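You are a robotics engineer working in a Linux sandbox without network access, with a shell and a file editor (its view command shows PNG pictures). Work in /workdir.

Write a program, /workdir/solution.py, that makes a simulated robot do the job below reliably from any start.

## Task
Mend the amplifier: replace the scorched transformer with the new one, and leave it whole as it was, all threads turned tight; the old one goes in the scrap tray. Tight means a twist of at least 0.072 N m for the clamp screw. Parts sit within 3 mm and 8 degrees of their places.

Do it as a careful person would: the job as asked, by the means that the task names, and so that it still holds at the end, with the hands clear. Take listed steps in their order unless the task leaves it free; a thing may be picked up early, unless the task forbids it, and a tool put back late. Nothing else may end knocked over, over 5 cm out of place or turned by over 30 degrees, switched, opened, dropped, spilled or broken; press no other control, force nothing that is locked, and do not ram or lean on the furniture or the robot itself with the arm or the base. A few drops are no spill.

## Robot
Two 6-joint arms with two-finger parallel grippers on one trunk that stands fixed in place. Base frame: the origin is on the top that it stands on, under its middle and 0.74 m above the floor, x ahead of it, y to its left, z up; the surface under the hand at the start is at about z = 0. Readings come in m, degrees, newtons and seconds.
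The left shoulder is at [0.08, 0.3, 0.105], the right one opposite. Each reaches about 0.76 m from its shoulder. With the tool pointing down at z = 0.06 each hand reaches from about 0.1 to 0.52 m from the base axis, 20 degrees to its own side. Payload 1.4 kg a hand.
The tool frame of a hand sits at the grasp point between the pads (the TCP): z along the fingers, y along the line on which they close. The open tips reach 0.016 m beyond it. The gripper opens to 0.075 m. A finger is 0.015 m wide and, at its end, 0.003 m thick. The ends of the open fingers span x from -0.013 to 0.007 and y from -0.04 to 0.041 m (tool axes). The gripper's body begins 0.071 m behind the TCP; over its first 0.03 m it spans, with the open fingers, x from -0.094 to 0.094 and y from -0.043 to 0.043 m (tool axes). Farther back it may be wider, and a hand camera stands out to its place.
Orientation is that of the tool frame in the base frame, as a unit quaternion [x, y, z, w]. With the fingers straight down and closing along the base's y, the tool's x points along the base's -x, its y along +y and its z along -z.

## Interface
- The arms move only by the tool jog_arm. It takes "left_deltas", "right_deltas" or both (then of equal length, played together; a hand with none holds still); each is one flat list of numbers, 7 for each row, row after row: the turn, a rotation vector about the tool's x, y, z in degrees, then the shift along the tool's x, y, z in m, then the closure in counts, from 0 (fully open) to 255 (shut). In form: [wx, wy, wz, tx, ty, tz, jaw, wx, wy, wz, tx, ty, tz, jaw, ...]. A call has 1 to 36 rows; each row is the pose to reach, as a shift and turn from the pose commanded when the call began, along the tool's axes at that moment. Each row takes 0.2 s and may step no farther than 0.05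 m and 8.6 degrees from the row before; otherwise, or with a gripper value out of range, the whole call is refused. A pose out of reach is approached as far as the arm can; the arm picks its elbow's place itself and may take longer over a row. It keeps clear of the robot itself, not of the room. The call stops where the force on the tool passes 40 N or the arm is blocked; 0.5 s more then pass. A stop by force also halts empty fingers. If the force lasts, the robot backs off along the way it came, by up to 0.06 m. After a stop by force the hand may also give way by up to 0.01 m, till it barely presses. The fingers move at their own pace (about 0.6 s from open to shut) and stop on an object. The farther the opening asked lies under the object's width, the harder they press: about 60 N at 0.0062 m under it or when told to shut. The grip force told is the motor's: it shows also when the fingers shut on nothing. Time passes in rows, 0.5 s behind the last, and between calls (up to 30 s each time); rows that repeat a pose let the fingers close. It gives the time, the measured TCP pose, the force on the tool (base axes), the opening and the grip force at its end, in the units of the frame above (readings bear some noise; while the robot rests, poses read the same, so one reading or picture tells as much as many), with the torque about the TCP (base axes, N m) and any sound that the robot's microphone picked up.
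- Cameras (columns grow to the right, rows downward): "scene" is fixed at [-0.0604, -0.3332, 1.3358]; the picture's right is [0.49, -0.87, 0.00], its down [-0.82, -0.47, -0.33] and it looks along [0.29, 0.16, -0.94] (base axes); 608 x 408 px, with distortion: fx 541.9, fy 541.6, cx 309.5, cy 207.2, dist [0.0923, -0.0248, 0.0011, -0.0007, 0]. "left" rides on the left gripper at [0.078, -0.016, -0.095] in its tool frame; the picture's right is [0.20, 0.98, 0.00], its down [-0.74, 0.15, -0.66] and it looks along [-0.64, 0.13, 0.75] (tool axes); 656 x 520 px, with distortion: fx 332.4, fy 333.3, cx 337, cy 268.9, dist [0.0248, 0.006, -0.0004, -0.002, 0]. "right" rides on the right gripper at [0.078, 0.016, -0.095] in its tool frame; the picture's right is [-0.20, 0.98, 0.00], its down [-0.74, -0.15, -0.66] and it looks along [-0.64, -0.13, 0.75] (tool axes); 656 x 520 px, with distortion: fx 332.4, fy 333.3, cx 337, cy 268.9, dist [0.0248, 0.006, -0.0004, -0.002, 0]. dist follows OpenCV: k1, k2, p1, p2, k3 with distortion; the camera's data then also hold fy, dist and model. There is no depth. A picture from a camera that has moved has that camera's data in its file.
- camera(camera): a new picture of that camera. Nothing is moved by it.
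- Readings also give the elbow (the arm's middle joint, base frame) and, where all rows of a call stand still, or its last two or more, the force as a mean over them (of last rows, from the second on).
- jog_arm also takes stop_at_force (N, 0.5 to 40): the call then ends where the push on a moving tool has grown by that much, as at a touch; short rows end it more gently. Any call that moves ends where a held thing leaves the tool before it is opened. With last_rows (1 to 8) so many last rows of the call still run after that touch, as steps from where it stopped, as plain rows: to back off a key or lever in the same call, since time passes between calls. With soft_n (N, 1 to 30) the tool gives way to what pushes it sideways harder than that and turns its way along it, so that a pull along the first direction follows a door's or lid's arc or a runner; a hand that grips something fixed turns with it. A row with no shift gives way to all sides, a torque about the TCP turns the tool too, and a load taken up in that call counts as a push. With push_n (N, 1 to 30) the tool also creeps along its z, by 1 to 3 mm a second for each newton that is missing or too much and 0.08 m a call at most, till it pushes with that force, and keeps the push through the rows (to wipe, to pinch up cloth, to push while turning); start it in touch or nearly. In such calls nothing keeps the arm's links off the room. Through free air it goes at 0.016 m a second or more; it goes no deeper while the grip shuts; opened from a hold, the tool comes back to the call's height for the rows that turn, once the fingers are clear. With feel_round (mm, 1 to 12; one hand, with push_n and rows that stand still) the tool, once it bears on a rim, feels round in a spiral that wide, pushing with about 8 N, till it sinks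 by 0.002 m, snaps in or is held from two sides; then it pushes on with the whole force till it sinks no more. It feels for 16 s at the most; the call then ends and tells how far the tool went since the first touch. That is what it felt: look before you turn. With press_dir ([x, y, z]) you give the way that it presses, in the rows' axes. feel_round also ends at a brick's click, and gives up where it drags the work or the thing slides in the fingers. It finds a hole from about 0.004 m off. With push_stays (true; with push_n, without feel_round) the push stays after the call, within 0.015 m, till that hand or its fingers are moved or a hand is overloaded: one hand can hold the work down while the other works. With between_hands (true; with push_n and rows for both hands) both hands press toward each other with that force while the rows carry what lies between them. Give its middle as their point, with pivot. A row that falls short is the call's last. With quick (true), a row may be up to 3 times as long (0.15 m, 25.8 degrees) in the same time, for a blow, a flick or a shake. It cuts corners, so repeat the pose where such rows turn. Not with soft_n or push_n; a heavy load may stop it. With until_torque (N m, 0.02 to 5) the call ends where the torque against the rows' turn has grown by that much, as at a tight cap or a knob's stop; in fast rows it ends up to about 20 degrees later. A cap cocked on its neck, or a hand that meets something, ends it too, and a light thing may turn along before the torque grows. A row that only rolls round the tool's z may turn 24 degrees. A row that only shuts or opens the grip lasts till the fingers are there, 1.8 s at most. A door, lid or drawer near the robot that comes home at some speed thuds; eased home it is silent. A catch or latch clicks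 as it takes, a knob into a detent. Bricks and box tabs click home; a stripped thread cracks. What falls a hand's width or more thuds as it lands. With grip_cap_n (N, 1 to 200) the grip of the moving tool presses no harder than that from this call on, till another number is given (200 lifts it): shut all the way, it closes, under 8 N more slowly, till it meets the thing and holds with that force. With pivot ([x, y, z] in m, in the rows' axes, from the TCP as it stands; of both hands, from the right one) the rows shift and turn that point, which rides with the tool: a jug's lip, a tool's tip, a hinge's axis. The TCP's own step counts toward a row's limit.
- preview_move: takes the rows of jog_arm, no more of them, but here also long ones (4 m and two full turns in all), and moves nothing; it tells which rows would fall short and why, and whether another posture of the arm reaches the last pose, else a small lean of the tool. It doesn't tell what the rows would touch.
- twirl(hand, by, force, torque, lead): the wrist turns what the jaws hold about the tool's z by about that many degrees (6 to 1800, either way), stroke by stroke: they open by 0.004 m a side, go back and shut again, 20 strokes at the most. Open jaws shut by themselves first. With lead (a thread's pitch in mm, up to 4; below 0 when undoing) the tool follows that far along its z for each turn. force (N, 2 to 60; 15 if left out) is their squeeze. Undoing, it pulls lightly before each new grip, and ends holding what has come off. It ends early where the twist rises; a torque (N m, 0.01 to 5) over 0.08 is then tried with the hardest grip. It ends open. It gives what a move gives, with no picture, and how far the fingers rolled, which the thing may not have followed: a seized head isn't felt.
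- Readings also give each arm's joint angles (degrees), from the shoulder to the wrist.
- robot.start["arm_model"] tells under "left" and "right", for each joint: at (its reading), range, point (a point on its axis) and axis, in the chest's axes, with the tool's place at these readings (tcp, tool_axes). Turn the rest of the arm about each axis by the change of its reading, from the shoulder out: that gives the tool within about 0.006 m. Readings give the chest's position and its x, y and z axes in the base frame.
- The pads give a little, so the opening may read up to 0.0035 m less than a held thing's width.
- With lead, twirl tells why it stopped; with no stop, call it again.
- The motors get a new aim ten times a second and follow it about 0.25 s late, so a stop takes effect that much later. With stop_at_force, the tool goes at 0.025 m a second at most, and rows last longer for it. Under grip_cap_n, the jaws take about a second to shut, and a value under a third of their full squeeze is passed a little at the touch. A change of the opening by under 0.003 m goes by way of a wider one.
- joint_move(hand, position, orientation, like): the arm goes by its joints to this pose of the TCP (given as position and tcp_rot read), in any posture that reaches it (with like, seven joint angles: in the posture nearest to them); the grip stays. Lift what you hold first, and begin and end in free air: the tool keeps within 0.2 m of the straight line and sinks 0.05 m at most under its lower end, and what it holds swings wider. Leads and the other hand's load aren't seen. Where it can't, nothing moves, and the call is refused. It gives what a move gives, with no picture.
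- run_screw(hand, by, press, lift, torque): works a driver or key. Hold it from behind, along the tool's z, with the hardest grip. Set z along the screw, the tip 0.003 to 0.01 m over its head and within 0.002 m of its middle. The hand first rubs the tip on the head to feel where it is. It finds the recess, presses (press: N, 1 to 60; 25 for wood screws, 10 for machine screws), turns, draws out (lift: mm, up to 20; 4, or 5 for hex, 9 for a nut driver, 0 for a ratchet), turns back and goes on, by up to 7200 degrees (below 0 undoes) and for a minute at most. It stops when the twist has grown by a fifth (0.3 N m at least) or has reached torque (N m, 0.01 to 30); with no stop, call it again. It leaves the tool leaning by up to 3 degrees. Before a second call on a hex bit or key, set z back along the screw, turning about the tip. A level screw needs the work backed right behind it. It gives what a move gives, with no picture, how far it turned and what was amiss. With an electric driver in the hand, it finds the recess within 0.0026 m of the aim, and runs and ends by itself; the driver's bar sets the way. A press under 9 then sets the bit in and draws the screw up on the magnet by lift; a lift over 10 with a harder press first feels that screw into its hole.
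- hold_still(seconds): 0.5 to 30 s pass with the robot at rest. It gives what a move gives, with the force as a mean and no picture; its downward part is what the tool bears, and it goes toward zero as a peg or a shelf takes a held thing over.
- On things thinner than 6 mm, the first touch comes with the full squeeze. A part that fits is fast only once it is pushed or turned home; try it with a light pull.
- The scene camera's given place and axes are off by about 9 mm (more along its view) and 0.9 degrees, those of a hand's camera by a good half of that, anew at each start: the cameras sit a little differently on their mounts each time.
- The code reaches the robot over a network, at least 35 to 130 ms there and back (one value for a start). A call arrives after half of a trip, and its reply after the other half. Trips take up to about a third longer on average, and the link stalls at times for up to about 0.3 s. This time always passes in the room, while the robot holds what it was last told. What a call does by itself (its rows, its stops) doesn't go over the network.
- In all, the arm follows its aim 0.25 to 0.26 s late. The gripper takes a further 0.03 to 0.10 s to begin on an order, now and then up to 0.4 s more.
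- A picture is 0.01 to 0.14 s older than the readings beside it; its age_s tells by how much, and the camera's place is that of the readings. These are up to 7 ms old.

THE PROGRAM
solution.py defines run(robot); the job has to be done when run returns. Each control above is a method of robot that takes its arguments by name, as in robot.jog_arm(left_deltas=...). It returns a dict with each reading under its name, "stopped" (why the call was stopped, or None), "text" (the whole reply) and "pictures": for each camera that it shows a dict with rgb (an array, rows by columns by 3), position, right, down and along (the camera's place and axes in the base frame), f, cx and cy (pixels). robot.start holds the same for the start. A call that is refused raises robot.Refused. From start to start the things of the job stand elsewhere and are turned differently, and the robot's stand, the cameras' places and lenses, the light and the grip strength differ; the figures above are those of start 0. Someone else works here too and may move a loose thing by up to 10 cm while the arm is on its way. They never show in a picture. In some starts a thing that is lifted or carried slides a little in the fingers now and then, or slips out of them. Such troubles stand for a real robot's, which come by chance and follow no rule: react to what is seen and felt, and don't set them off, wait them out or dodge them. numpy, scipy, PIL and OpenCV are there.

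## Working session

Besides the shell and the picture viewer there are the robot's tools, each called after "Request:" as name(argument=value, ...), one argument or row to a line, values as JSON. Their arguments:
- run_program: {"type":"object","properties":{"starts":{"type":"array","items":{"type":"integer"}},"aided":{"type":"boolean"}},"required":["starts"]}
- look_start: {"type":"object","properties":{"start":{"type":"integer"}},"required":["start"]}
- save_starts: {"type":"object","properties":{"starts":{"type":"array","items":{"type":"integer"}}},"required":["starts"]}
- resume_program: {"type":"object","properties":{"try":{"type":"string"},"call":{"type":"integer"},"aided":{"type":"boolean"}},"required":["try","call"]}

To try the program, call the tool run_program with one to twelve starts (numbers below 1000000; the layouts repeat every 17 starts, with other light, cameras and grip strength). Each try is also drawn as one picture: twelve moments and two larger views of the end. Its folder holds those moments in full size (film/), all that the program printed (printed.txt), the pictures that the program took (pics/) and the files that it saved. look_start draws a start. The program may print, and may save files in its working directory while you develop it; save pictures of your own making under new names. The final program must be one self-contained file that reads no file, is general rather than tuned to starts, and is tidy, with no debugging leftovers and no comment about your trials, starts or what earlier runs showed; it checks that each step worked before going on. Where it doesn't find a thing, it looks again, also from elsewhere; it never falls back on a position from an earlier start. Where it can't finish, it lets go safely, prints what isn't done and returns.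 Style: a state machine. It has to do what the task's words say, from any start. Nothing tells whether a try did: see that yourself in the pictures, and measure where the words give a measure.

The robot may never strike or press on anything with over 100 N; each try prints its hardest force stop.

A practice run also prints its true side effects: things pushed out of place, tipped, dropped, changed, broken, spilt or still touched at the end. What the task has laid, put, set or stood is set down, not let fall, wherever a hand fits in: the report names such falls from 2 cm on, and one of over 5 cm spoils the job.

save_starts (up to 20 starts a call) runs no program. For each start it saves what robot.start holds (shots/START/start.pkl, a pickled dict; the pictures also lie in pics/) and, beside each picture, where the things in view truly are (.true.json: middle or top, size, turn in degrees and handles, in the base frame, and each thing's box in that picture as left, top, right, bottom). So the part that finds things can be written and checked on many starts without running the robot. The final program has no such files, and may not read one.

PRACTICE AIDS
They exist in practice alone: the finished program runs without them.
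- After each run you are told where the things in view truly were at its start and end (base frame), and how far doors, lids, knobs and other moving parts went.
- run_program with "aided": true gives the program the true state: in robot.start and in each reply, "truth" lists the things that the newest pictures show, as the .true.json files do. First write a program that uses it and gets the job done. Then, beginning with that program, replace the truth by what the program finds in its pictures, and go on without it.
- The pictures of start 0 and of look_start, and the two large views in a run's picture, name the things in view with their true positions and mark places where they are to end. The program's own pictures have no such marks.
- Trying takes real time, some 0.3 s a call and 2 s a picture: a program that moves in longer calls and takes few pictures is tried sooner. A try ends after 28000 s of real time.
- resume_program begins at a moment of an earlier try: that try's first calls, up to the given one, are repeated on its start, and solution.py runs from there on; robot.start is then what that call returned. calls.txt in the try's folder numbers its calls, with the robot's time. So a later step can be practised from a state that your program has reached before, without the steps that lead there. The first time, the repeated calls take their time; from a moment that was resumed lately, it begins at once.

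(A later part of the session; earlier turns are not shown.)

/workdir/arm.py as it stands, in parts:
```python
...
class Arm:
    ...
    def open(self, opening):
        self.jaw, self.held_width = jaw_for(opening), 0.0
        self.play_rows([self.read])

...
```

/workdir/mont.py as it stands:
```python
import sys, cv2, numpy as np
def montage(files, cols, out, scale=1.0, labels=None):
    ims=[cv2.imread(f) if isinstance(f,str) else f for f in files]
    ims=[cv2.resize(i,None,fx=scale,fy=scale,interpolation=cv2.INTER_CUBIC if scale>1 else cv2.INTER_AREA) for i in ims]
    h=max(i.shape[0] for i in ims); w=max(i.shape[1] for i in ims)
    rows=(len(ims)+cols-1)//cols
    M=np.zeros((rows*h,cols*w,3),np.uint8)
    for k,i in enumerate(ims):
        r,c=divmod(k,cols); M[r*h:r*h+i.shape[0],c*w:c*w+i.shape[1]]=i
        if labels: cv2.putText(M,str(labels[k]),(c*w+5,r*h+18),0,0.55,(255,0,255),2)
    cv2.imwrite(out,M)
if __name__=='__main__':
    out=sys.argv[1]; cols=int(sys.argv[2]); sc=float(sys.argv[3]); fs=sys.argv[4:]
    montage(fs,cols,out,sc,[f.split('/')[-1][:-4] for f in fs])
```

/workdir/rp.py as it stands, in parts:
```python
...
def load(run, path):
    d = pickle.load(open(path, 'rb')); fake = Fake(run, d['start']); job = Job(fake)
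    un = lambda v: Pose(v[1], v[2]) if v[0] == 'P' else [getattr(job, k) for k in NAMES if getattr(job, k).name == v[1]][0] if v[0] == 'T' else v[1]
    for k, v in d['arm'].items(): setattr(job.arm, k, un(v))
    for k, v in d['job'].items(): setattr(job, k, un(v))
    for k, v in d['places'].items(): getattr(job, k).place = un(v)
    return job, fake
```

Request:
run_program(
  starts=[150,151,152,153,154,155,156,157,158,159,160,161],
)

```text
start 150: the program ran to its end; ended at 473 s after 326 calls; force stops 0; side effects: none; picture: runs/052_start150/film.png
truly, at the start (base frame, m): amplifier chassis middle [0.235, -0.146, 0.031], turned -84.0 degrees; new transformer middle [0.414, -0.293, 0.018], turned 93.0 degrees; clamp disc middle [0.223, -0.112, 0.053], turned -84.0 degrees; scorched transformer middle [0.224, -0.122, 0.037], turned -84.0 degrees; scrap top [0.299, 0.094, 0.004], turned -88.0 degrees; yellow test lead middle [0.32, 0.32, 0.003]; red test lead middle [0.319, 0.43, 0.003]; spares board middle [0.305, -0.428, 0.011], turned -86.0 degrees; yellow plug middle [0.196, 0.293, 0.007], turned -90.0 degrees; cross screwdriver middle [0.309, -0.49, 0.024], turned 4.0 degrees; leaflet middle [0.566, -0.108, 0.133], turned -90.0 degrees; red plug middle [0.206, 0.403, 0.007], turned -90.0 degrees; scrap tray middle [0.299, 0.094, 0.015], turned -88.0 degrees; red plug middle [0.206, 0.457, 0.007], turned -90.0 degrees; blue test lead middle [0.319, -0.61, 0.003]; yellow polishing cloth middle [0.519, 0.61, 0.017], its own corners [[0.501, 0.616, 0.001], [0.475, 0.54, 0.001], [0.579, 0.601, 0.001], [0.61, 0.663, 0.001]], 22% lying open
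truly, at the end (base frame, m): amplifier chassis middle [0.235, -0.146, 0.031], turned -84.0 degrees; new transformer middle [0.225, -0.122, 0.037], turned -84.0 degrees; clamp disc middle [0.223, -0.113, 0.053], turned -84.0 degrees; scorched transformer middle [0.275, 0.087, 0.019], turned -105.0 degrees; scrap top [0.299, 0.094, 0.004], turned -88.0 degrees; red test lead middle [0.319, 0.43, 0.003]; yellow test lead middle [0.32, 0.32, 0.003]; spares board middle [0.305, -0.428, 0.011], turned -86.0 degrees; red plug middle [0.206, 0.457, 0.007], turned -90.0 degrees; yellow plug middle [0.196, 0.347, 0.007], turned -90.0 degrees; yellow plug middle [0.196, 0.293, 0.007], turned -90.0 degrees; cross screwdriver middle [0.309, -0.49, 0.024], turned 4.0 degrees; yellow polishing cloth middle [0.519, 0.61, 0.017], its own corners [[0.501, 0.616, 0.001], [0.475, 0.54, 0.001], [0.579, 0.601, 0.001], [0.61, 0.663, 0.001]], 22% lying open; leaflet middle [0.566, -0.108, 0.133], turned -90.0 degrees; blue plug middle [0.196, -0.583, 0.007], turned -90.0 degrees; blue test lead middle [0.319, -0.61, 0.003]
The clamp screw went in by 5.28 turns, to 0.15 N m.
The amplifier is mended.

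start 151: the program ran to its end; ended at 500 s after 346 calls; force stops 0; side effects: none; picture: runs/052_start151/film.png
truly, at the start (base frame, m): amplifier chassis middle [0.353, -0.117, 0.031], turned -102.0 degrees; new transformer middle [0.372, -0.327, 0.024], turned 41.0 degrees; clamp disc middle [0.353, -0.082, 0.053], turned -102.0 degrees; scorched transformer middle [0.351, -0.091, 0.037], turned -102.0 degrees; scrap top [0.311, 0.161, 0.004], turned -66.0 degrees; yellow test lead middle [0.32, 0.32, 0.003]; spares board middle [0.322, -0.413, 0.011], turned -86.0 degrees; red test lead middle [0.319, 0.43, 0.003]; scrap tray middle [0.311, 0.161, 0.015], turned -66.0 degrees; cross screwdriver middle [0.326, -0.475, 0.024], turned 4.0 degrees; leaflet middle [0.591, -0.18, 0.133], turned -90.0 degrees; yellow plug middle [0.196, 0.293, 0.007], turned -90.0 degrees; yellow plug middle [0.196, 0.347, 0.007], turned -90.0 degrees; red plug middle [0.206, 0.403, 0.007], turned -90.0 degrees; red plug middle [0.206, 0.457, 0.007], turned -90.0 degrees; blue test lead middle [0.319, -0.61, 0.003]
truly, at the end (base frame, m): amplifier chassis middle [0.353, -0.117, 0.031], turned -102.0 degrees; new transformer middle [0.351, -0.091, 0.037], turned -102.0 degrees; clamp disc middle [0.353, -0.082, 0.053], turned -102.0 degrees; scorched transformer middle [0.278, 0.138, 0.019], turned -106.0 degrees; scrap top [0.311, 0.161, 0.004], turned -66.0 degrees; red test lead middle [0.319, 0.43, 0.003]; yellow test lead middle [0.32, 0.32, 0.003]; spares board middle [0.322, -0.413, 0.011], turned -86.0 degrees; red plug middle [0.206, 0.403, 0.007], turned -90.0 degrees; red plug middle [0.206, 0.457, 0.007], turned -90.0 degrees;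 yellow plug middle [0.196, 0.347, 0.007], turned -90.0 degrees; cross screwdriver middle [0.326, -0.475, 0.024], turned 4.0 degrees; yellow plug middle [0.196, 0.293, 0.007], turned -90.0 degrees; yellow polishing cloth middle [0.519, 0.61, 0.017], its own corners [[0.501, 0.616, 0.001], [0.475, 0.54, 0.001], [0.579, 0.601, 0.001], [0.61, 0.663, 0.001]], 22% lying open; scrap tray middle [0.311, 0.161, 0.015], turned -66.0 degrees; leaflet middle [0.591, -0.18, 0.133], turned -90.0 degrees
While trying to lift the scorched transformer out: the load has slipped out of the fingers.
The clamp screw went in by 5.20 turns, to 0.27 N m.
The amplifier is mended.

start 152: the program ran to its end; ended at 463 s after 308 calls; force stops 0; side effects: none; picture: runs/052_start152/film.png
truly, at the start (base frame, m): amplifier chassis middle [0.256, -0.128, 0.031], turned -113.0 degrees; new transformer middle [0.395, -0.398, 0.024], turned 143.0 degrees; clamp disc middle [0.262, -0.093, 0.053], turned -113.0 degrees; scorched transformer middle [0.259, -0.102, 0.037], turned -113.0 degrees; yellow test lead middle [0.32, 0.32, 0.003]; red test lead middle [0.319, 0.43, 0.003]; scrap tray middle [0.334, 0.155, 0.015], turned -86.0 degrees; spares board middle [0.297, -0.417, 0.011], turned -96.0 degrees; leaflet middle [0.566, -0.158, 0.133], turned -89.0 degrees; yellow plug middle [0.196, 0.293, 0.007], turned -90.0 degrees; yellow plug middle [0.196, 0.347, 0.007], turned -90.0 degrees; cross screwdriver middle [0.291, -0.479, 0.024], turned -6.0 degrees; red plug middle [0.206, 0.403, 0.007], turned -90.0 degrees; blue test lead middle [0.319, -0.61, 0.003]; yellow polishing cloth middle [0.519, 0.61, 0.017], its own corners [[0.501, 0.616, 0.001], [0.475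, 0.54, 0.001], [0.579, 0.601, 0.001], [0.61, 0.663, 0.001]], 22% lying open; blue plug middle [0.196, -0.583, 0.007], turned -90.0 degrees
truly, at the end (base frame, m): amplifier chassis middle [0.256, -0.128, 0.031], turned -113.0 degrees; new transformer middle [0.259, -0.102, 0.037], turned -113.0 degrees; clamp disc middle [0.262, -0.094, 0.053], turned -113.0 degrees; scorched transformer middle [0.308, 0.147, 0.019], turned -107.0 degrees; red test lead middle [0.319, 0.43, 0.003]; yellow test lead middle [0.32, 0.32, 0.003]; spares board middle [0.297, -0.417, 0.011], turned -96.0 degrees; red plug middle [0.206, 0.403, 0.007], turned -90.0 degrees; yellow plug middle [0.196, 0.347, 0.007], turned -90.0 degrees; cross screwdriver middle [0.291, -0.479, 0.024], turned -6.0 degrees; leaflet middle [0.566, -0.158, 0.133], turned -89.0 degrees; yellow polishing cloth middle [0.519, 0.61, 0.017], its own corners [[0.501, 0.616, 0.001], [0.475, 0.54, 0.001], [0.579, 0.601, 0.001], [0.61, 0.663, 0.001]], 22% lying open; scrap tray middle [0.334, 0.155, 0.015], turned -86.0 degrees; blue plug middle [0.196, -0.583, 0.007], turned -90.0 degrees; blue test lead middle [0.319, -0.61, 0.003]; drive drum middle [0.03, -0.445, 0.013], turned -86.0 degrees
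The clamp screw went in by 5.27 turns, to 0.22 N m.
The amplifier is mended.

start 153: the program ran to its end; ended at 466 s after 318 calls; force stops 0; side effects: none; picture: runs/052_start153/film.png
truly, at the start (base frame, m): amplifier chassis middle [0.282, -0.186, 0.031], turned -115.0 degrees; new transformer middle [0.473, -0.357, 0.022], turned 156.0 degrees; clamp disc middle [0.289, -0.151, 0.053], turned -115.0 degrees; scorched transformer middle [0.285, -0.159, 0.037], turned -115.0 degrees; scrap top [0.337, 0.085, 0.004], turned -82.0 degrees; yellow test lead middle [0.37, 0.27, 0.003]; red test lead middle [0.369, 0.38, 0.003]; yellow plug middle [0.246, 0.297, 0.007], turned -90.0 degrees; red plug middle [0.256, 0.353, 0.007], turned -90.0 degrees; yellow plug middle [0.246, 0.243, 0.007], turned -90.0 degrees; spares board middle [0.37, -0.46, 0.011], turned -90.0 degrees; red plug middle [0.256, 0.407, 0.007], turned -90.0 degrees; leaflet middle [0.63, -0.195, 0.133], turned -90.0 degrees; cross screwdriver middle [0.37, -0.522, 0.024], turned 0.0 degrees; scrap tray middle [0.337, 0.085, 0.015], turned -82.0 degrees; yellow polishing cloth middle [0.569, 0.56, 0.017], its own corners [[0.551, 0.566, 0.001], [0.525, 0.49, 0.001], [0.629, 0.551, 0.001], [0.66, 0.613, 0.001]], 22% lying open
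truly, at the end (base frame, m): amplifier chassis middle [0.282, -0.186, 0.031], turned -115.0 degrees; new transformer middle [0.285, -0.16, 0.037], turned -116.0 degrees; clamp disc middle [0.289, -0.151, 0.053], turned -115.0 degrees; clamp screw middle [0.289, -0.151, 0.052], turned -13.0 degrees; scorched transformer middle [0.313, 0.074, 0.019], turned -110.0 degrees; scrap top [0.337, 0.085, 0.004], turned -82.0 degrees; red test lead middle [0.369, 0.38, 0.003]; red plug middle [0.256, 0.407, 0.007], turned -90.0 degrees; red plug middle [0.256, 0.353, 0.007], turned -90.0 degrees; yellow plug middle [0.246, 0.297, 0.007], turned -90.0 degrees; yellow test lead middle [0.37, 0.27, 0.003]; spares board middle [0.37, -0.46, 0.011], turned -90.0 degrees; yellow plug middle [0.246, 0.243, 0.007], turned -90.0 degrees; cross screwdriver middle [0.37, -0.522, 0.024], turned 0.0 degrees; yellow polishing cloth middle [0.569, 0.56, 0.017], its own corners [[0.551, 0.566, 0.001], [0.525, 0.49, 0.001], [0.629, 0.551, 0.001], [0.66, 0.613, 0.001]], 22% lying open; drive drum middle [0.08, -0.495, 0.013], turned -86.0 degrees
The clamp screw went in by 5.22 turns, to 0.21 N m.
The amplifier is mended.

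start 154: the program ran to its end; ended at 476 s after 318 calls; force stops 0; side effects: none; picture: runs/052_start154/film.png
truly, at the start (base frame, m): amplifier chassis middle [0.283, -0.12, 0.031], turned -86.0 degrees; new transformer middle [0.366, -0.371, 0.024], turned -11.0 degrees; clamp disc middle [0.272, -0.086, 0.053], turned -86.0 degrees; scorched transformer middle [0.273, -0.095, 0.037], turned -86.0 degrees; scrap top [0.293, 0.129, 0.004], turned -91.0 degrees; yellow test lead middle [0.32, 0.32, 0.003]; spares board middle [0.32, -0.387, 0.011], turned -90.0 degrees; red test lead middle [0.319, 0.43, 0.003]; cross screwdriver middle [0.32, -0.449, 0.024], turned 0.0 degrees; scrap tray middle [0.293, 0.129, 0.015], turned -91.0 degrees; leaflet middle [0.58, -0.145, 0.133], turned -90.0 degrees; yellow plug middle [0.196, 0.347, 0.007], turned -90.0 degrees; red plug middle [0.206, 0.403, 0.007], turned -90.0 degrees; blue test lead middle [0.319, -0.61, 0.003]; yellow polishing cloth middle [0.519, 0.61, 0.017], its own corners [[0.501, 0.616, 0.001], [0.475, 0.54, 0.001], [0.579, 0.601, 0.001], [0.61, 0.663, 0.001]], 22% lying open; blue plug middle [0.196, -0.583, 0.007], turned -90.0 degrees
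truly, at the end (base frame, m): amplifier chassis middle [0.283, -0.12, 0.031], turned -86.0 degrees; new transformer middle [0.273, -0.095, 0.037], turned -86.0 degrees; clamp disc middle [0.272, -0.085, 0.053], turned -86.0 degrees; scorched transformer middle [0.269, 0.124, 0.019], turned -103.0 degrees; scrap top [0.293, 0.13, 0.004], turned -91.0 degrees; red test lead middle [0.319, 0.43, 0.003]; spares board middle [0.32, -0.387, 0.011], turned -90.0 degrees; yellow test lead middle [0.32, 0.32, 0.003]; red plug middle [0.206, 0.403, 0.007], turned -90.0 degrees; cross screwdriver middle [0.32, -0.449, 0.024], turned 0.0 degrees; yellow polishing cloth middle [0.519, 0.61, 0.017], its own corners [[0.501, 0.616, 0.001], [0.475, 0.54, 0.001], [0.579, 0.601, 0.001], [0.61, 0.663, 0.001]], 22% lying open; leaflet middle [0.58, -0.145, 0.133], turned -90.0 degrees; scrap tray middle [0.293, 0.13, 0.015], turned -91.0 degrees; blue test lead middle [0.319, -0.61, 0.003]; drive drum middle [0.03, -0.445, 0.013], turned -86.0 degrees; blue plug middle [0.196, -0.637, 0.007], turned -90.0 degrees
The clamp screw went in by 5.25 turns, to 0.22 N m.
The amplifier is mended.

start 155: the program ran to its end; ended at 478 s after 314 calls; force stops 0; side effects: none; picture: runs/052_start155/film.png
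truly, at the start (base frame, m): amplifier chassis middle [0.286, -0.178, 0.031], turned -110.0 degrees; new transformer middle [0.383, -0.405, 0.024], turned 23.0 degrees; clamp disc middle [0.291, -0.143, 0.053], turned -110.0 degrees; scorched transformer middle [0.288, -0.152, 0.037], turned -110.0 degrees; scrap top [0.369, 0.107, 0.004], turned -116.0 degrees; yellow test lead middle [0.37, 0.27, 0.003]; red test lead middle [0.369, 0.38, 0.003]; yellow plug middle [0.246, 0.297, 0.007], turned -90.0 degrees; spares board middle [0.344, -0.461, 0.011], turned -85.0 degrees; scrap tray middle [0.369, 0.107, 0.015], turned -116.0 degrees; leaflet middle [0.623, -0.167, 0.133], turned -92.0 degrees; cross screwdriver middle [0.35, -0.523, 0.024], turned 5.0 degrees; yellow polishing cloth middle [0.569, 0.56, 0.017], its own corners [[0.551, 0.566, 0.001], [0.525, 0.49, 0.001], [0.629, 0.551, 0.001], [0.66, 0.613, 0.001]], 22% lying open; blue test lead middle [0.369, -0.66, 0.003]; drive drum middle [0.08, -0.495, 0.013], turned -86.0 degrees
truly, at the end (base frame, m): amplifier chassis middle [0.286, -0.178, 0.031], turned -110.0 degrees; new transformer middle [0.288, -0.152, 0.037], turned -110.0 degrees; clamp disc middle [0.29, -0.143, 0.053], turned -110.0 degrees; scorched transformer middle [0.346, 0.109, 0.019], turned -112.0 degrees; red test lead middle [0.369, 0.38, 0.003]; yellow plug middle [0.246, 0.297, 0.007], turned -90.0 degrees; yellow test lead middle [0.37, 0.27, 0.003]; spares board middle [0.344, -0.461, 0.011], turned -85.0 degrees; cross screwdriver middle [0.35, -0.523, 0.024], turned 5.0 degrees; yellow polishing cloth middle [0.569, 0.56, 0.017], its own corners [[0.551, 0.566, 0.001], [0.525, 0.49, 0.001], [0.629, 0.551, 0.001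], [0.66, 0.613, 0.001]], 22% lying open; drive drum middle [0.08, -0.495, 0.013], turned -86.0 degrees; scrap tray middle [0.37, 0.107, 0.015], turned -116.0 degrees; leaflet middle [0.623, -0.167, 0.133], turned -92.0 degrees; blue test lead middle [0.369, -0.66, 0.003]
While trying to lay the scorched transformer in the scrap tray: the scrap tray has moved.
The clamp screw went in by 5.26 turns, to 0.19 N m.
The amplifier is mended.

start 156: the program ran to its end; ended at 516 s after 367 calls; force stops 0; side effects: none; picture: runs/052_start156/film.png
truly, at the start (base frame, m): amplifier chassis middle [0.358, -0.105, 0.031], turned -92.0 degrees; new transformer middle [0.37, -0.339, 0.02], turned 38.0 degrees; clamp disc middle [0.351, -0.07, 0.053], turned -92.0 degrees; scorched transformer middle [0.351, -0.08, 0.037], turned -92.0 degrees; scrap top [0.277, 0.143, 0.004], turned -88.0 degrees; yellow test lead middle [0.32, 0.32, 0.003]; red test lead middle [0.319, 0.43, 0.003]; spares board middle [0.295, -0.45, 0.011], turned -92.0 degrees; yellow plug middle [0.196, 0.293, 0.007], turned -90.0 degrees; scrap tray middle [0.277, 0.143, 0.015], turned -88.0 degrees; cross screwdriver middle [0.293, -0.512, 0.024], turned -2.0 degrees; leaflet middle [0.579, -0.099, 0.133], turned -94.0 degrees; yellow polishing cloth middle [0.519, 0.61, 0.017], its own corners [[0.501, 0.616, 0.001], [0.475, 0.54, 0.001], [0.579, 0.601, 0.001], [0.61, 0.663, 0.001]], 22% lying open; blue plug middle [0.196, -0.583, 0.007], turned -90.0 degrees; blue plug middle [0.196, -0.637, 0.007], turned -90.0 degrees; drive drum middle [0.03, -0.445, 0.013], turned -86.0 degrees
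truly, at the end (base frame, m): amplifier chassis middle [0.358, -0.105, 0.031], turned -92.0 degrees; new transformer middle [0.352, -0.079, 0.037], turned -92.0 degrees; clamp disc middle [0.352, -0.071, 0.053], turned -91.0 degrees; scorched transformer middle [0.251, 0.135, 0.019], turned -102.0 degrees; scrap top [0.277, 0.143, 0.004], turned -88.0 degrees; red test lead middle [0.319, 0.43, 0.003]; yellow test lead middle [0.32, 0.32, 0.003]; yellow plug middle [0.196, 0.347, 0.007], turned -90.0 degrees; spares board middle [0.295, -0.45, 0.011], turned -92.0 degrees; yellow plug middle [0.196, 0.293, 0.007], turned -90.0 degrees; cross screwdriver middle [0.293, -0.512, 0.024], turned -2.0 degrees; yellow polishing cloth middle [0.519, 0.61, 0.017], its own corners [[0.501, 0.616, 0.001], [0.475, 0.54, 0.001], [0.579, 0.601, 0.001], [0.61, 0.663, 0.001]], 22% lying open; scrap tray middle [0.277, 0.143, 0.015], turned -88.0 degrees; blue plug middle [0.196, -0.583, 0.007], turned -90.0 degrees; drive drum middle [0.03, -0.445, 0.013], turned -86.0 degrees; leaflet middle [0.579, -0.099, 0.133], turned -94.0 degrees
While trying to put the clamp disc back: the clamp disc doesn't go in.
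The clamp screw went in by 5.23 turns, to 0.20 N m.
The amplifier is mended.

start 157: the program ran to its end; ended at 464 s after 318 calls; force stops 0; side effects: none; picture: runs/052_start157/film.png
truly, at the start (base frame, m): amplifier chassis middle [0.268, -0.073, 0.031], turned -43.0 degrees; new transformer middle [0.412, -0.305, 0.024], turned 11.0 degrees; clamp disc middle [0.237, -0.055, 0.053], turned -43.0 degrees; clamp screw middle [0.237, -0.055, 0.052], turned -43.0 degrees; scorched transformer middle [0.244, -0.061, 0.037], turned -43.0 degrees; scrap top [0.365, 0.206, 0.004], turned -99.0 degrees; spares board middle [0.371, -0.352, 0.011], turned -95.0 degrees; yellow test lead middle [0.37, 0.37, 0.003]; scrap tray middle [0.365, 0.206, 0.015], turned -99.0 degrees; cross screwdriver middle [0.366, -0.414, 0.024], turned -5.0 degrees; yellow plug middle [0.246, 0.343, 0.007], turned -90.0 degrees; red test lead middle [0.369, 0.48, 0.003]; blue test lead middle [0.369, -0.56, 0.003]; leaflet middle [0.638, -0.076, 0.133], turned -88.0 degrees; drive drum middle [0.08, -0.395, 0.013], turned -86.0 degrees; yellow polishing cloth middle [0.569, 0.66, 0.017], its own corners [[0.551, 0.666, 0.001], [0.525, 0.59, 0.001], [0.629, 0.651, 0.001], [0.66, 0.713, 0.001]], 22% lying open
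truly, at the end (base frame, m): amplifier chassis middle [0.268, -0.073, 0.031], turned -43.0 degrees; new transformer middle [0.245, -0.061, 0.037], turned -43.0 degrees; clamp disc middle [0.238, -0.054, 0.053], turned -44.0 degrees; scorched transformer middle [0.326, 0.194, 0.019], turned -106.0 degrees; scrap top [0.365, 0.206, 0.004], turned -99.0 degrees; yellow test lead middle [0.37, 0.37, 0.003]; red test lead middle [0.369, 0.48, 0.003]; spares board middle [0.371, -0.352, 0.011], turned -95.0 degrees; cross screwdriver middle [0.366, -0.414, 0.024], turned -5.0 degrees; yellow plug middle [0.246, 0.343, 0.007], turned -90.0 degrees; scrap tray middle [0.365, 0.206, 0.015], turned -99.0 degrees; blue plug middle [0.246, -0.533, 0.007], turned -90.0 degrees; blue test lead middle [0.369, -0.56, 0.003]; blue plug middle [0.246, -0.587, 0.007], turned -90.0 degrees; yellow polishing cloth middle [0.569, 0.66, 0.017], its own corners [[0.551, 0.666, 0.001], [0.525, 0.59, 0.001], [0.629, 0.651, 0.001], [0.66, 0.713, 0.001]], 22% lying open; leaflet middle [0.638, -0.076, 0.133], turned -88.0 degrees
The clamp screw went in by 5.26 turns, to 0.20 N m.
The amplifier is mended.

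start 158: the program ran to its end; ended at 475 s after 328 calls; force stops 0; side effects: none; picture: runs/052_start158/film.png
truly, at the start (base frame, m): amplifier chassis middle [0.25, -0.175, 0.031], turned -91.0 degrees; new transformer middle [0.394, -0.34, 0.024], turned 91.0 degrees; clamp disc middle [0.243, -0.14, 0.053], turned -91.0 degrees; clamp screw middle [0.243, -0.14, 0.052], turned -91.0 degrees; scorched transformer middle [0.242, -0.149, 0.037], turned -91.0 degrees; scrap top [0.381, 0.079, 0.004], turned -69.0 degrees; yellow test lead middle [0.37, 0.27, 0.003]; red test lead middle [0.369, 0.38, 0.003]; spares board middle [0.368, -0.442, 0.011], turned -87.0 degrees; yellow plug middle [0.246, 0.243, 0.007], turned -90.0 degrees; cross screwdriver middle [0.372, -0.504, 0.024], turned 3.0 degrees; leaflet middle [0.63, -0.195, 0.133], turned -90.0 degrees; scrap tray middle [0.381, 0.079, 0.015], turned -69.0 degrees; yellow polishing cloth middle [0.569, 0.56, 0.017], its own corners [[0.551, 0.566, 0.001], [0.525, 0.49, 0.001], [0.629, 0.551, 0.001], [0.66, 0.613, 0.001]], 22% lying open; blue test lead middle [0.369, -0.66, 0.003]; blue plug middle [0.246, -0.633, 0.007], turned -90.0 degrees
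truly, at the end (base frame, m): amplifier chassis middle [0.25, -0.175, 0.031], turned -92.0 degrees; new transformer middle [0.243, -0.149, 0.037], turned -92.0 degrees; clamp disc middle [0.243, -0.14, 0.053], turned -92.0 degrees; clamp screw middle [0.243, -0.14, 0.052], turned -1.0 degrees; scorched transformer middle [0.357, 0.064, 0.019], turned -115.0 degrees; scrap top [0.381, 0.079, 0.004], turned -69.0 degrees; red test lead middle [0.369, 0.38, 0.003]; spares board middle [0.368, -0.442, 0.011], turned -87.0 degrees; yellow test lead middle [0.37, 0.27, 0.003]; yellow plug middle [0.246, 0.243, 0.007], turned -90.0 degrees; cross screwdriver middle [0.371, -0.504, 0.024], turned 3.0 degrees; yellow polishing cloth middle [0.569, 0.56, 0.017], its own corners [[0.551, 0.566, 0.001], [0.525, 0.49, 0.001], [0.629, 0.551, 0.001], [0.66, 0.613, 0.001]], 22% lying open; leaflet middle [0.63, -0.195, 0.133], turned -90.0 degrees; drive drum middle [0.08, -0.495, 0.013], turned -86.0 degrees; scrap tray middle [0.381, 0.079, 0.015], turned -69.0 degrees; blue test lead middle [0.369, -0.66, 0.003]
The clamp screw went in by 5.29 turns, to 0.32 N m.
The amplifier is mended.

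start 159: the program ran to its end; ended at 473 s after 324 calls; force stops 0; side effects: none; picture: runs/052_start159/film.png
truly, at the start (base frame, m): amplifier chassis middle [0.296, -0.241, 0.031], turned -81.0 degrees; new transformer middle [0.331, -0.515, 0.024], turned -41.0 degrees; clamp disc middle [0.283, -0.208, 0.053], turned -81.0 degrees; scorched transformer middle [0.284, -0.217, 0.037], turned -81.0 degrees; scrap top [0.284, 0.028, 0.004], turned -85.0 degrees; leaflet middle [0.53, -0.245, 0.133], turned -90.0 degrees; red test lead middle [0.269, 0.33, 0.003]; yellow test lead middle [0.27, 0.22, 0.003]; yellow polishing cloth middle [0.469, 0.51, 0.017], its own corners [[0.451, 0.516, 0.001], [0.425, 0.44, 0.001], [0.529, 0.501, 0.001], [0.56, 0.563, 0.001]], 22% lying open; red plug middle [0.156, 0.303, 0.007], turned -90.0 degrees; red plug middle [0.156, 0.357, 0.007], turned -90.0 degrees; spares board middle [0.274, -0.529, 0.011], turned -93.0 degrees; scrap tray middle [0.284, 0.028, 0.015], turned -85.0 degrees; cross screwdriver middle [0.271, -0.591, 0.024], turned -3.0 degrees; blue test lead middle [0.269, -0.71, 0.003]
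truly, at the end (base frame, m): amplifier chassis middle [0.296, -0.241, 0.031], turned -81.0 degrees; new transformer middle [0.284, -0.217, 0.037], turned -81.0 degrees; clamp disc middle [0.283, -0.208, 0.053], turned -81.0 degrees; clamp screw middle [0.283, -0.208, 0.052], turned 26.0 degrees; scorched transformer middle [0.258, 0.018, 0.019], turned -109.0 degrees; scrap top [0.284, 0.028, 0.004], turned -85.0 degrees; red test lead middle [0.269, 0.33, 0.003]; yellow polishing cloth middle [0.469, 0.51, 0.017], its own corners [[0.451, 0.516, 0.001], [0.425, 0.44, 0.001], [0.529, 0.501, 0.001], [0.56, 0.563, 0.001]], 22% lying open; leaflet middle [0.53, -0.245, 0.133], turned -90.0 degrees; red plug middle [0.156, 0.357, 0.007], turned -90.0 degrees; yellow test lead middle [0.27, 0.22, 0.003]; red plug middle [0.156, 0.303, 0.007], turned -90.0 degrees; spares board middle [0.274, -0.529, 0.011], turned -93.0 degrees; yellow plug middle [0.146, 0.193, 0.007], turned -90.0 degrees; cross screwdriver middle [0.271, -0.591, 0.024], turned -3.0 degrees; scrap tray middle [0.284, 0.028, 0.015], turned -85.0 degrees
The clamp screw went in by 5.24 turns, to 0.28 N m.
The amplifier is mended.

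start 160: the program ran to its end; ended at 459 s after 327 calls; force stops 0; side effects: none; picture: runs/052_start160/film.png
truly, at the start (base frame, m): amplifier chassis middle [0.252, -0.139, 0.031], turned -107.0 degrees; new transformer middle [0.293, -0.393, 0.024], turned -172.0 degrees; clamp disc middle [0.255, -0.103, 0.053], turned -107.0 degrees; scorched transformer middle [0.252, -0.112, 0.037], turned -107.0 degrees; yellow test lead middle [0.32, 0.32, 0.003]; red test lead middle [0.319, 0.43, 0.003]; spares board middle [0.297, -0.413, 0.011], turned -87.0 degrees; scrap tray middle [0.303, 0.143, 0.015], turned -67.0 degrees; yellow plug middle [0.196, 0.293, 0.007], turned -90.0 degrees; yellow plug middle [0.196, 0.347, 0.007], turned -90.0 degrees; cross screwdriver middle [0.3, -0.475, 0.024], turned 3.0 degrees; red plug middle [0.206, 0.403, 0.007], turned -90.0 degrees; leaflet middle [0.575, -0.098, 0.133], turned -93.0 degrees; blue test lead middle [0.319, -0.61, 0.003]; yellow polishing cloth middle [0.519, 0.61, 0.017], its own corners [[0.501, 0.616, 0.001], [0.475, 0.54, 0.001], [0.579, 0.601, 0.001], [0.61, 0.663, 0.001]], 22% lying open; blue plug middle [0.196, -0.637, 0.007], turned -90.0 degrees
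truly, at the end (base frame, m): amplifier chassis middle [0.252, -0.139, 0.031], turned -107.0 degrees; new transformer middle [0.252, -0.112, 0.037], turned -107.0 degrees; clamp disc middle [0.254, -0.103, 0.053], turned -107.0 degrees; scorched transformer middle [0.268, 0.12, 0.019], turned -105.0 degrees; red test lead middle [0.319, 0.43, 0.003]; yellow test lead middle [0.32, 0.32, 0.003]; spares board middle [0.297, -0.413, 0.011], turned -87.0 degrees; red plug middle [0.206, 0.403, 0.007], turned -90.0 degrees; yellow plug middle [0.196, 0.347, 0.007], turned -90.0 degrees; cross screwdriver middle [0.3, -0.475, 0.024], turned 3.0 degrees; yellow plug middle [0.196, 0.293, 0.007], turned -90.0 degrees; yellow polishing cloth middle [0.519, 0.61, 0.017], its own corners [[0.501, 0.616, 0.001], [0.475, 0.54, 0.001], [0.579, 0.601, 0.001], [0.61, 0.663, 0.001]], 22% lying open; scrap tray middle [0.303, 0.143, 0.015], turned -67.0 degrees; drive drum middle [0.03, -0.445, 0.013], turned -86.0 degrees; blue test lead middle [0.319, -0.61, 0.003]; leaflet middle [0.575, -0.098, 0.133], turned -93.0 degrees
While trying to put the clamp disc back: the load has slipped out of the fingers.
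The clamp screw went in by 5.30 turns, to 0.17 N m.
The amplifier is mended.

start 161: the program ran to its end; ended at 465 s after 340 calls; force stops 0; side effects: none; picture: runs/052_start161/film.png
truly, at the start (base frame, m): amplifier chassis middle [0.283, -0.192, 0.031], turned -74.0 degrees; new transformer middle [0.466, -0.236, 0.015], turned 68.0 degrees; clamp disc middle [0.266, -0.16, 0.053], turned -74.0 degrees; scorched transformer middle [0.269, -0.17, 0.037], turned -74.0 degrees; yellow test lead middle [0.37, 0.27, 0.003]; red test lead middle [0.369, 0.38, 0.003]; yellow plug middle [0.246, 0.297, 0.007], turned -90.0 degrees; red plug middle [0.256, 0.353, 0.007], turned -90.0 degrees; yellow plug middle [0.246, 0.243, 0.007], turned -90.0 degrees; spares board middle [0.373, -0.46, 0.011], turned -88.0 degrees; red plug middle [0.256, 0.407, 0.007], turned -90.0 degrees; scrap tray middle [0.35, 0.09, 0.015], turned -107.0 degrees; cross screwdriver middle [0.375, -0.522, 0.024], turned 2.0 degrees; leaflet middle [0.637, -0.193, 0.133], turned -91.0 degrees; yellow polishing cloth middle [0.569, 0.56, 0.017], its own corners [[0.551, 0.566, 0.001], [0.525, 0.49, 0.001], [0.629, 0.551, 0.001], [0.66, 0.613, 0.001]], 22% lying open
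truly, at the end (base frame, m): amplifier chassis middle [0.284, -0.192, 0.031], turned -74.0 degrees; new transformer middle [0.269, -0.17, 0.037], turned -74.0 degrees; clamp disc middle [0.267, -0.161, 0.053], turned -74.0 degrees; clamp screw middle [0.266, -0.16, 0.052], turned 39.0 degrees; red test lead middle [0.369, 0.38, 0.003]; red plug middle [0.256, 0.407, 0.007], turned -90.0 degrees; red plug middle [0.256, 0.353, 0.007], turned -90.0 degrees; yellow plug middle [0.246, 0.297, 0.007], turned -90.0 degrees; yellow test lead middle [0.37, 0.27, 0.003]; spares board middle [0.373, -0.46, 0.011], turned -88.0 degrees; yellow plug middle [0.246, 0.243, 0.007], turned -90.0 degrees; cross screwdriver middle [0.375, -0.522, 0.024], turned 2.0 degrees; yellow polishing cloth middle [0.569, 0.56, 0.017], its own corners [[0.551, 0.566, 0.001], [0.525, 0.49, 0.001], [0.629, 0.551, 0.001], [0.66, 0.613, 0.001]], 22% lying open; leaflet middle [0.637, -0.193, 0.133], turned -91.0 degrees; scrap tray middle [0.35, 0.09, 0.015], turned -107.0 degrees; folded blue t-shirt middle [0.239, 0.738, 0.029], turned -89.0 degrees
The clamp screw went in by 5.24 turns, to 0.18 N m.
The amplifier is mended.
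```

View /workdir/runs/052_start161/film.png

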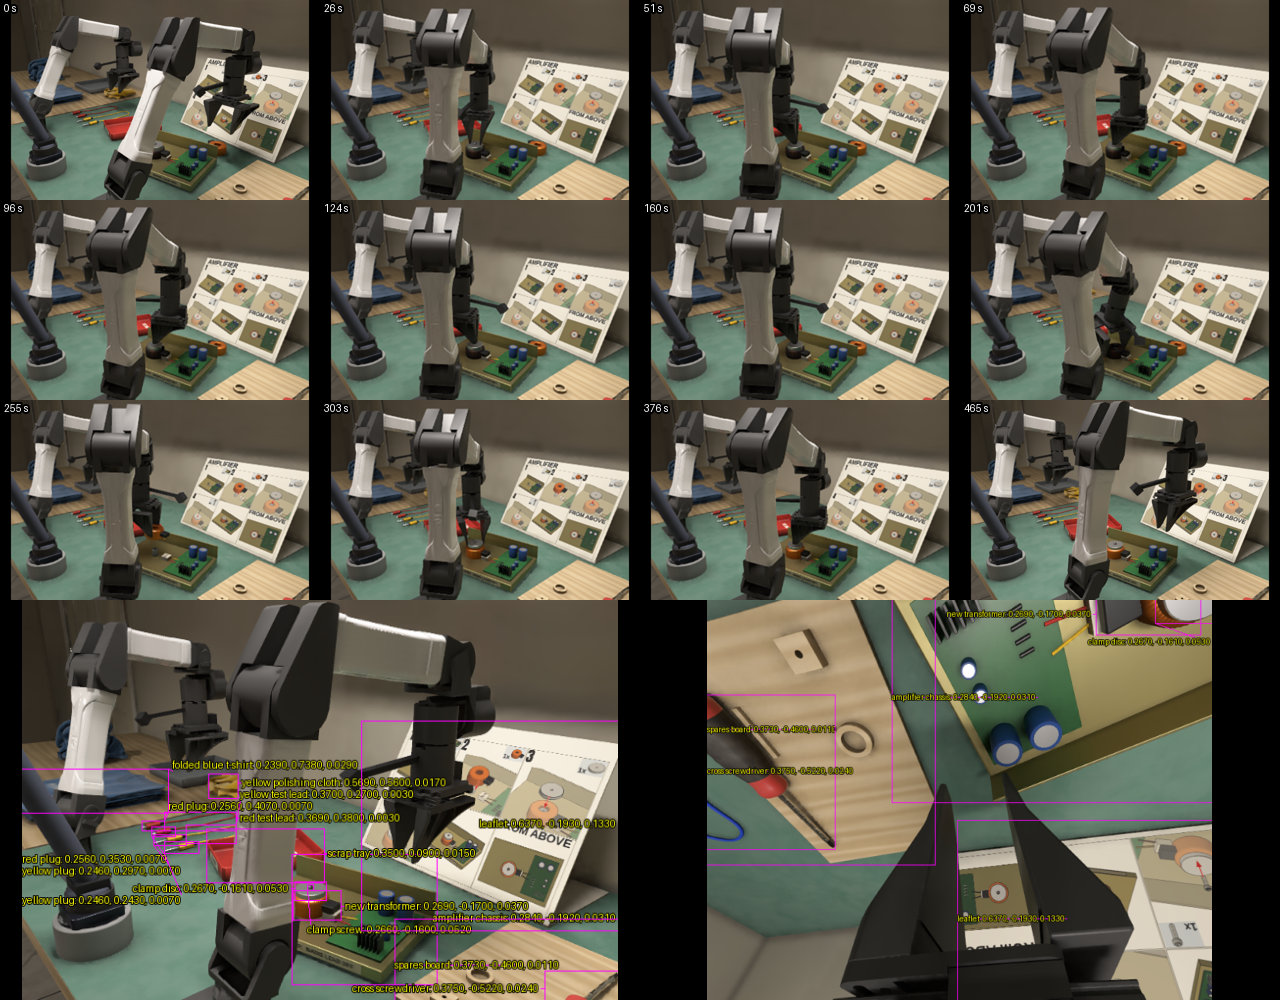

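```bash
cd /workdir && ls runs/052_start161/film | tr '\n' ' '; md5sum solution.py; ls runs/052_start161/pics | wc -l
```

```text
00_0s.png 01_26s.png 02_51s.png 03_69s.png 04_96s.png 05_124s.png 06_160s.png 07_201s.png 08_255s.png 09_303s.png 10_376s.png 11_465s.png 5957c3e43bed477e321be6225c9a4206  solution.py
244
```

```bash
cd /workdir && cat > t33.py <<'EOF'
import glob, cv2, numpy as np, json
from mont import montage
fs = sorted(glob.glob('/workdir/runs/052_start161/pics/*_right.png'))
def aim(f):
    d = json.load(open(f[:-4]+'.json')); v = np.array([0.325,0.093,0.02]) - d['position']
    return v @ d['along'] / np.linalg.norm(v)
good = [f for f in fs if aim(f) > .78]
print([f[-13:-10] for f in good], len(fs))
pick = [good[len(good)//2], good[-2], good[-1]]
montage([cv2.imread(f)[::-1, ::-1].copy() for f in pick], 3, '/workdir/view/a.png', .8, [f[-13:-10] for f in pick])
EOF
python t33.py
```

```text
['008', '013', '015', '016', '019', '022', '026', '137', '140', '142', '144', '146', '148', '151', '154', '156', '159', '163', '166', '168', '171', '173', '178', '180', '182', '185', '210', '212', '214', '216', '218', '220', '222', '227', '231', '233', '235', '237', '242', '244', '246', '248', '250', '252', '255', '257', '259', '261', '265', '269', '271', '273', '275', '280', '282', '288', '290', '296', '298', '303', '305', '307', '313', '315', '317', '322', '324', '330', '332', '334', '339', '341', '347', '349', '354', '356', '362', '364', '369', '371', '373'] 120
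```

View /workdir/view/a.png

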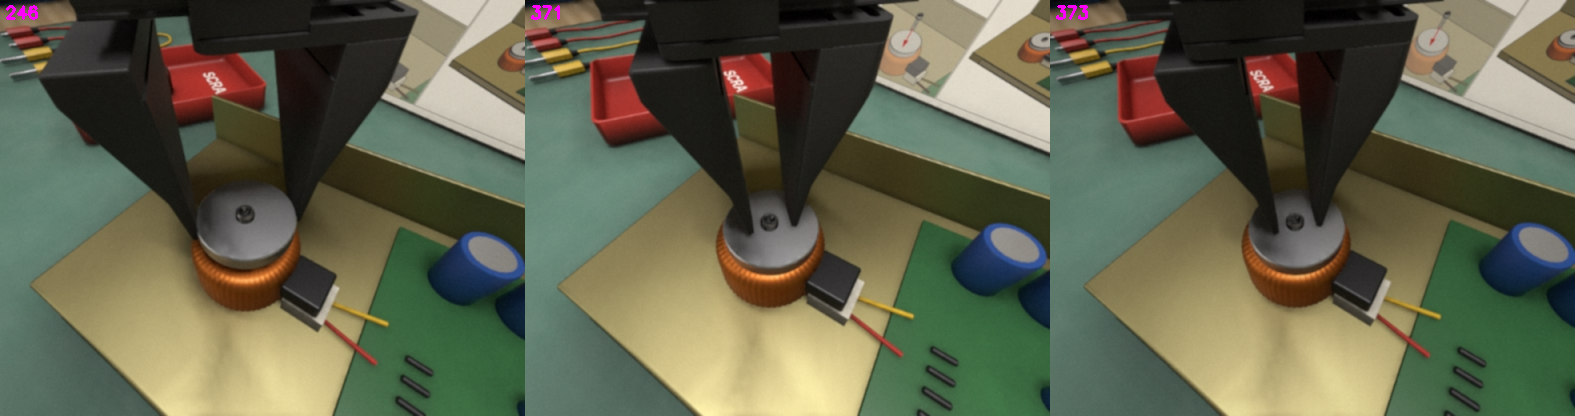

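```bash
cd /workdir && cat > t33.py <<'EOF'
import cv2
from mont import montage
pick = ['182', '185', '212', '280', '330', '362']
montage([cv2.imread(f'/workdir/runs/052_start161/pics/{k}_right.png')[::-1, ::-1].copy() for k in pick], 3, '/workdir/view/a.png', .7, pick)
EOF
python t33.py
```

```text
(no output)
```

View /workdir/view/a.png

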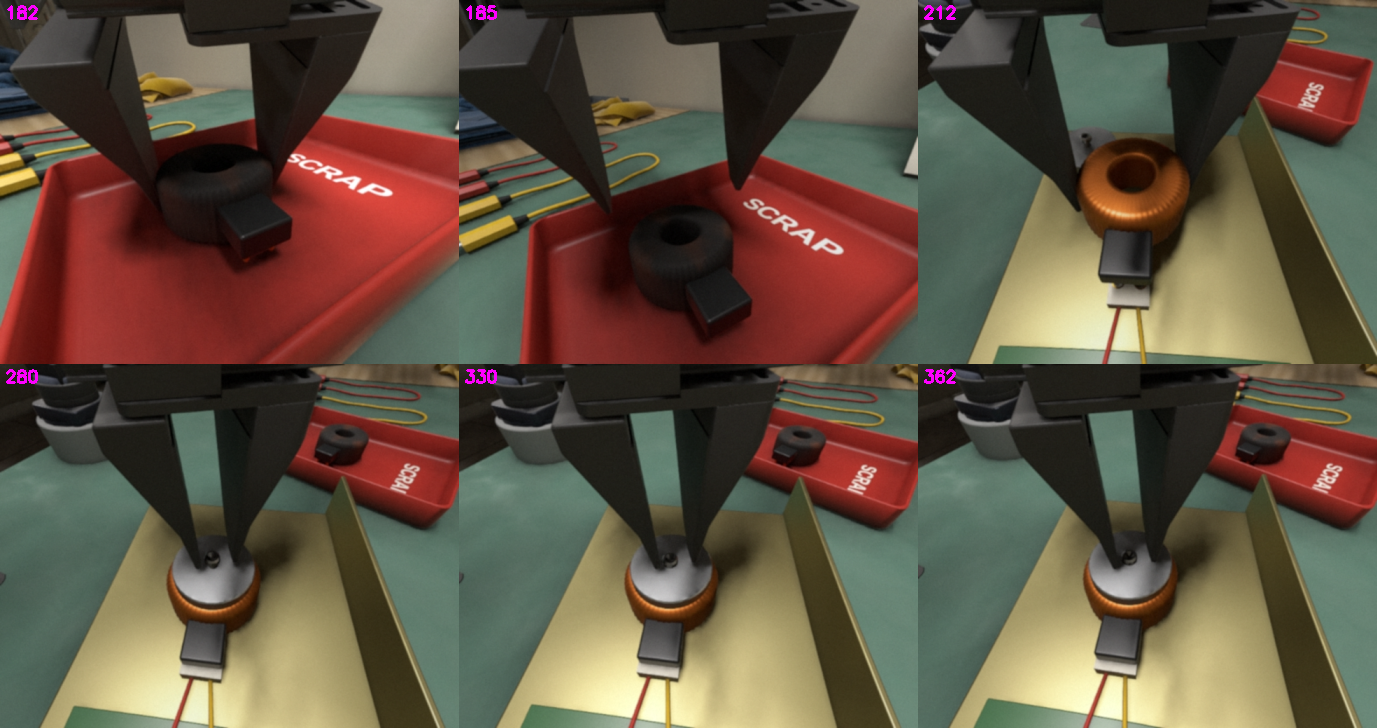

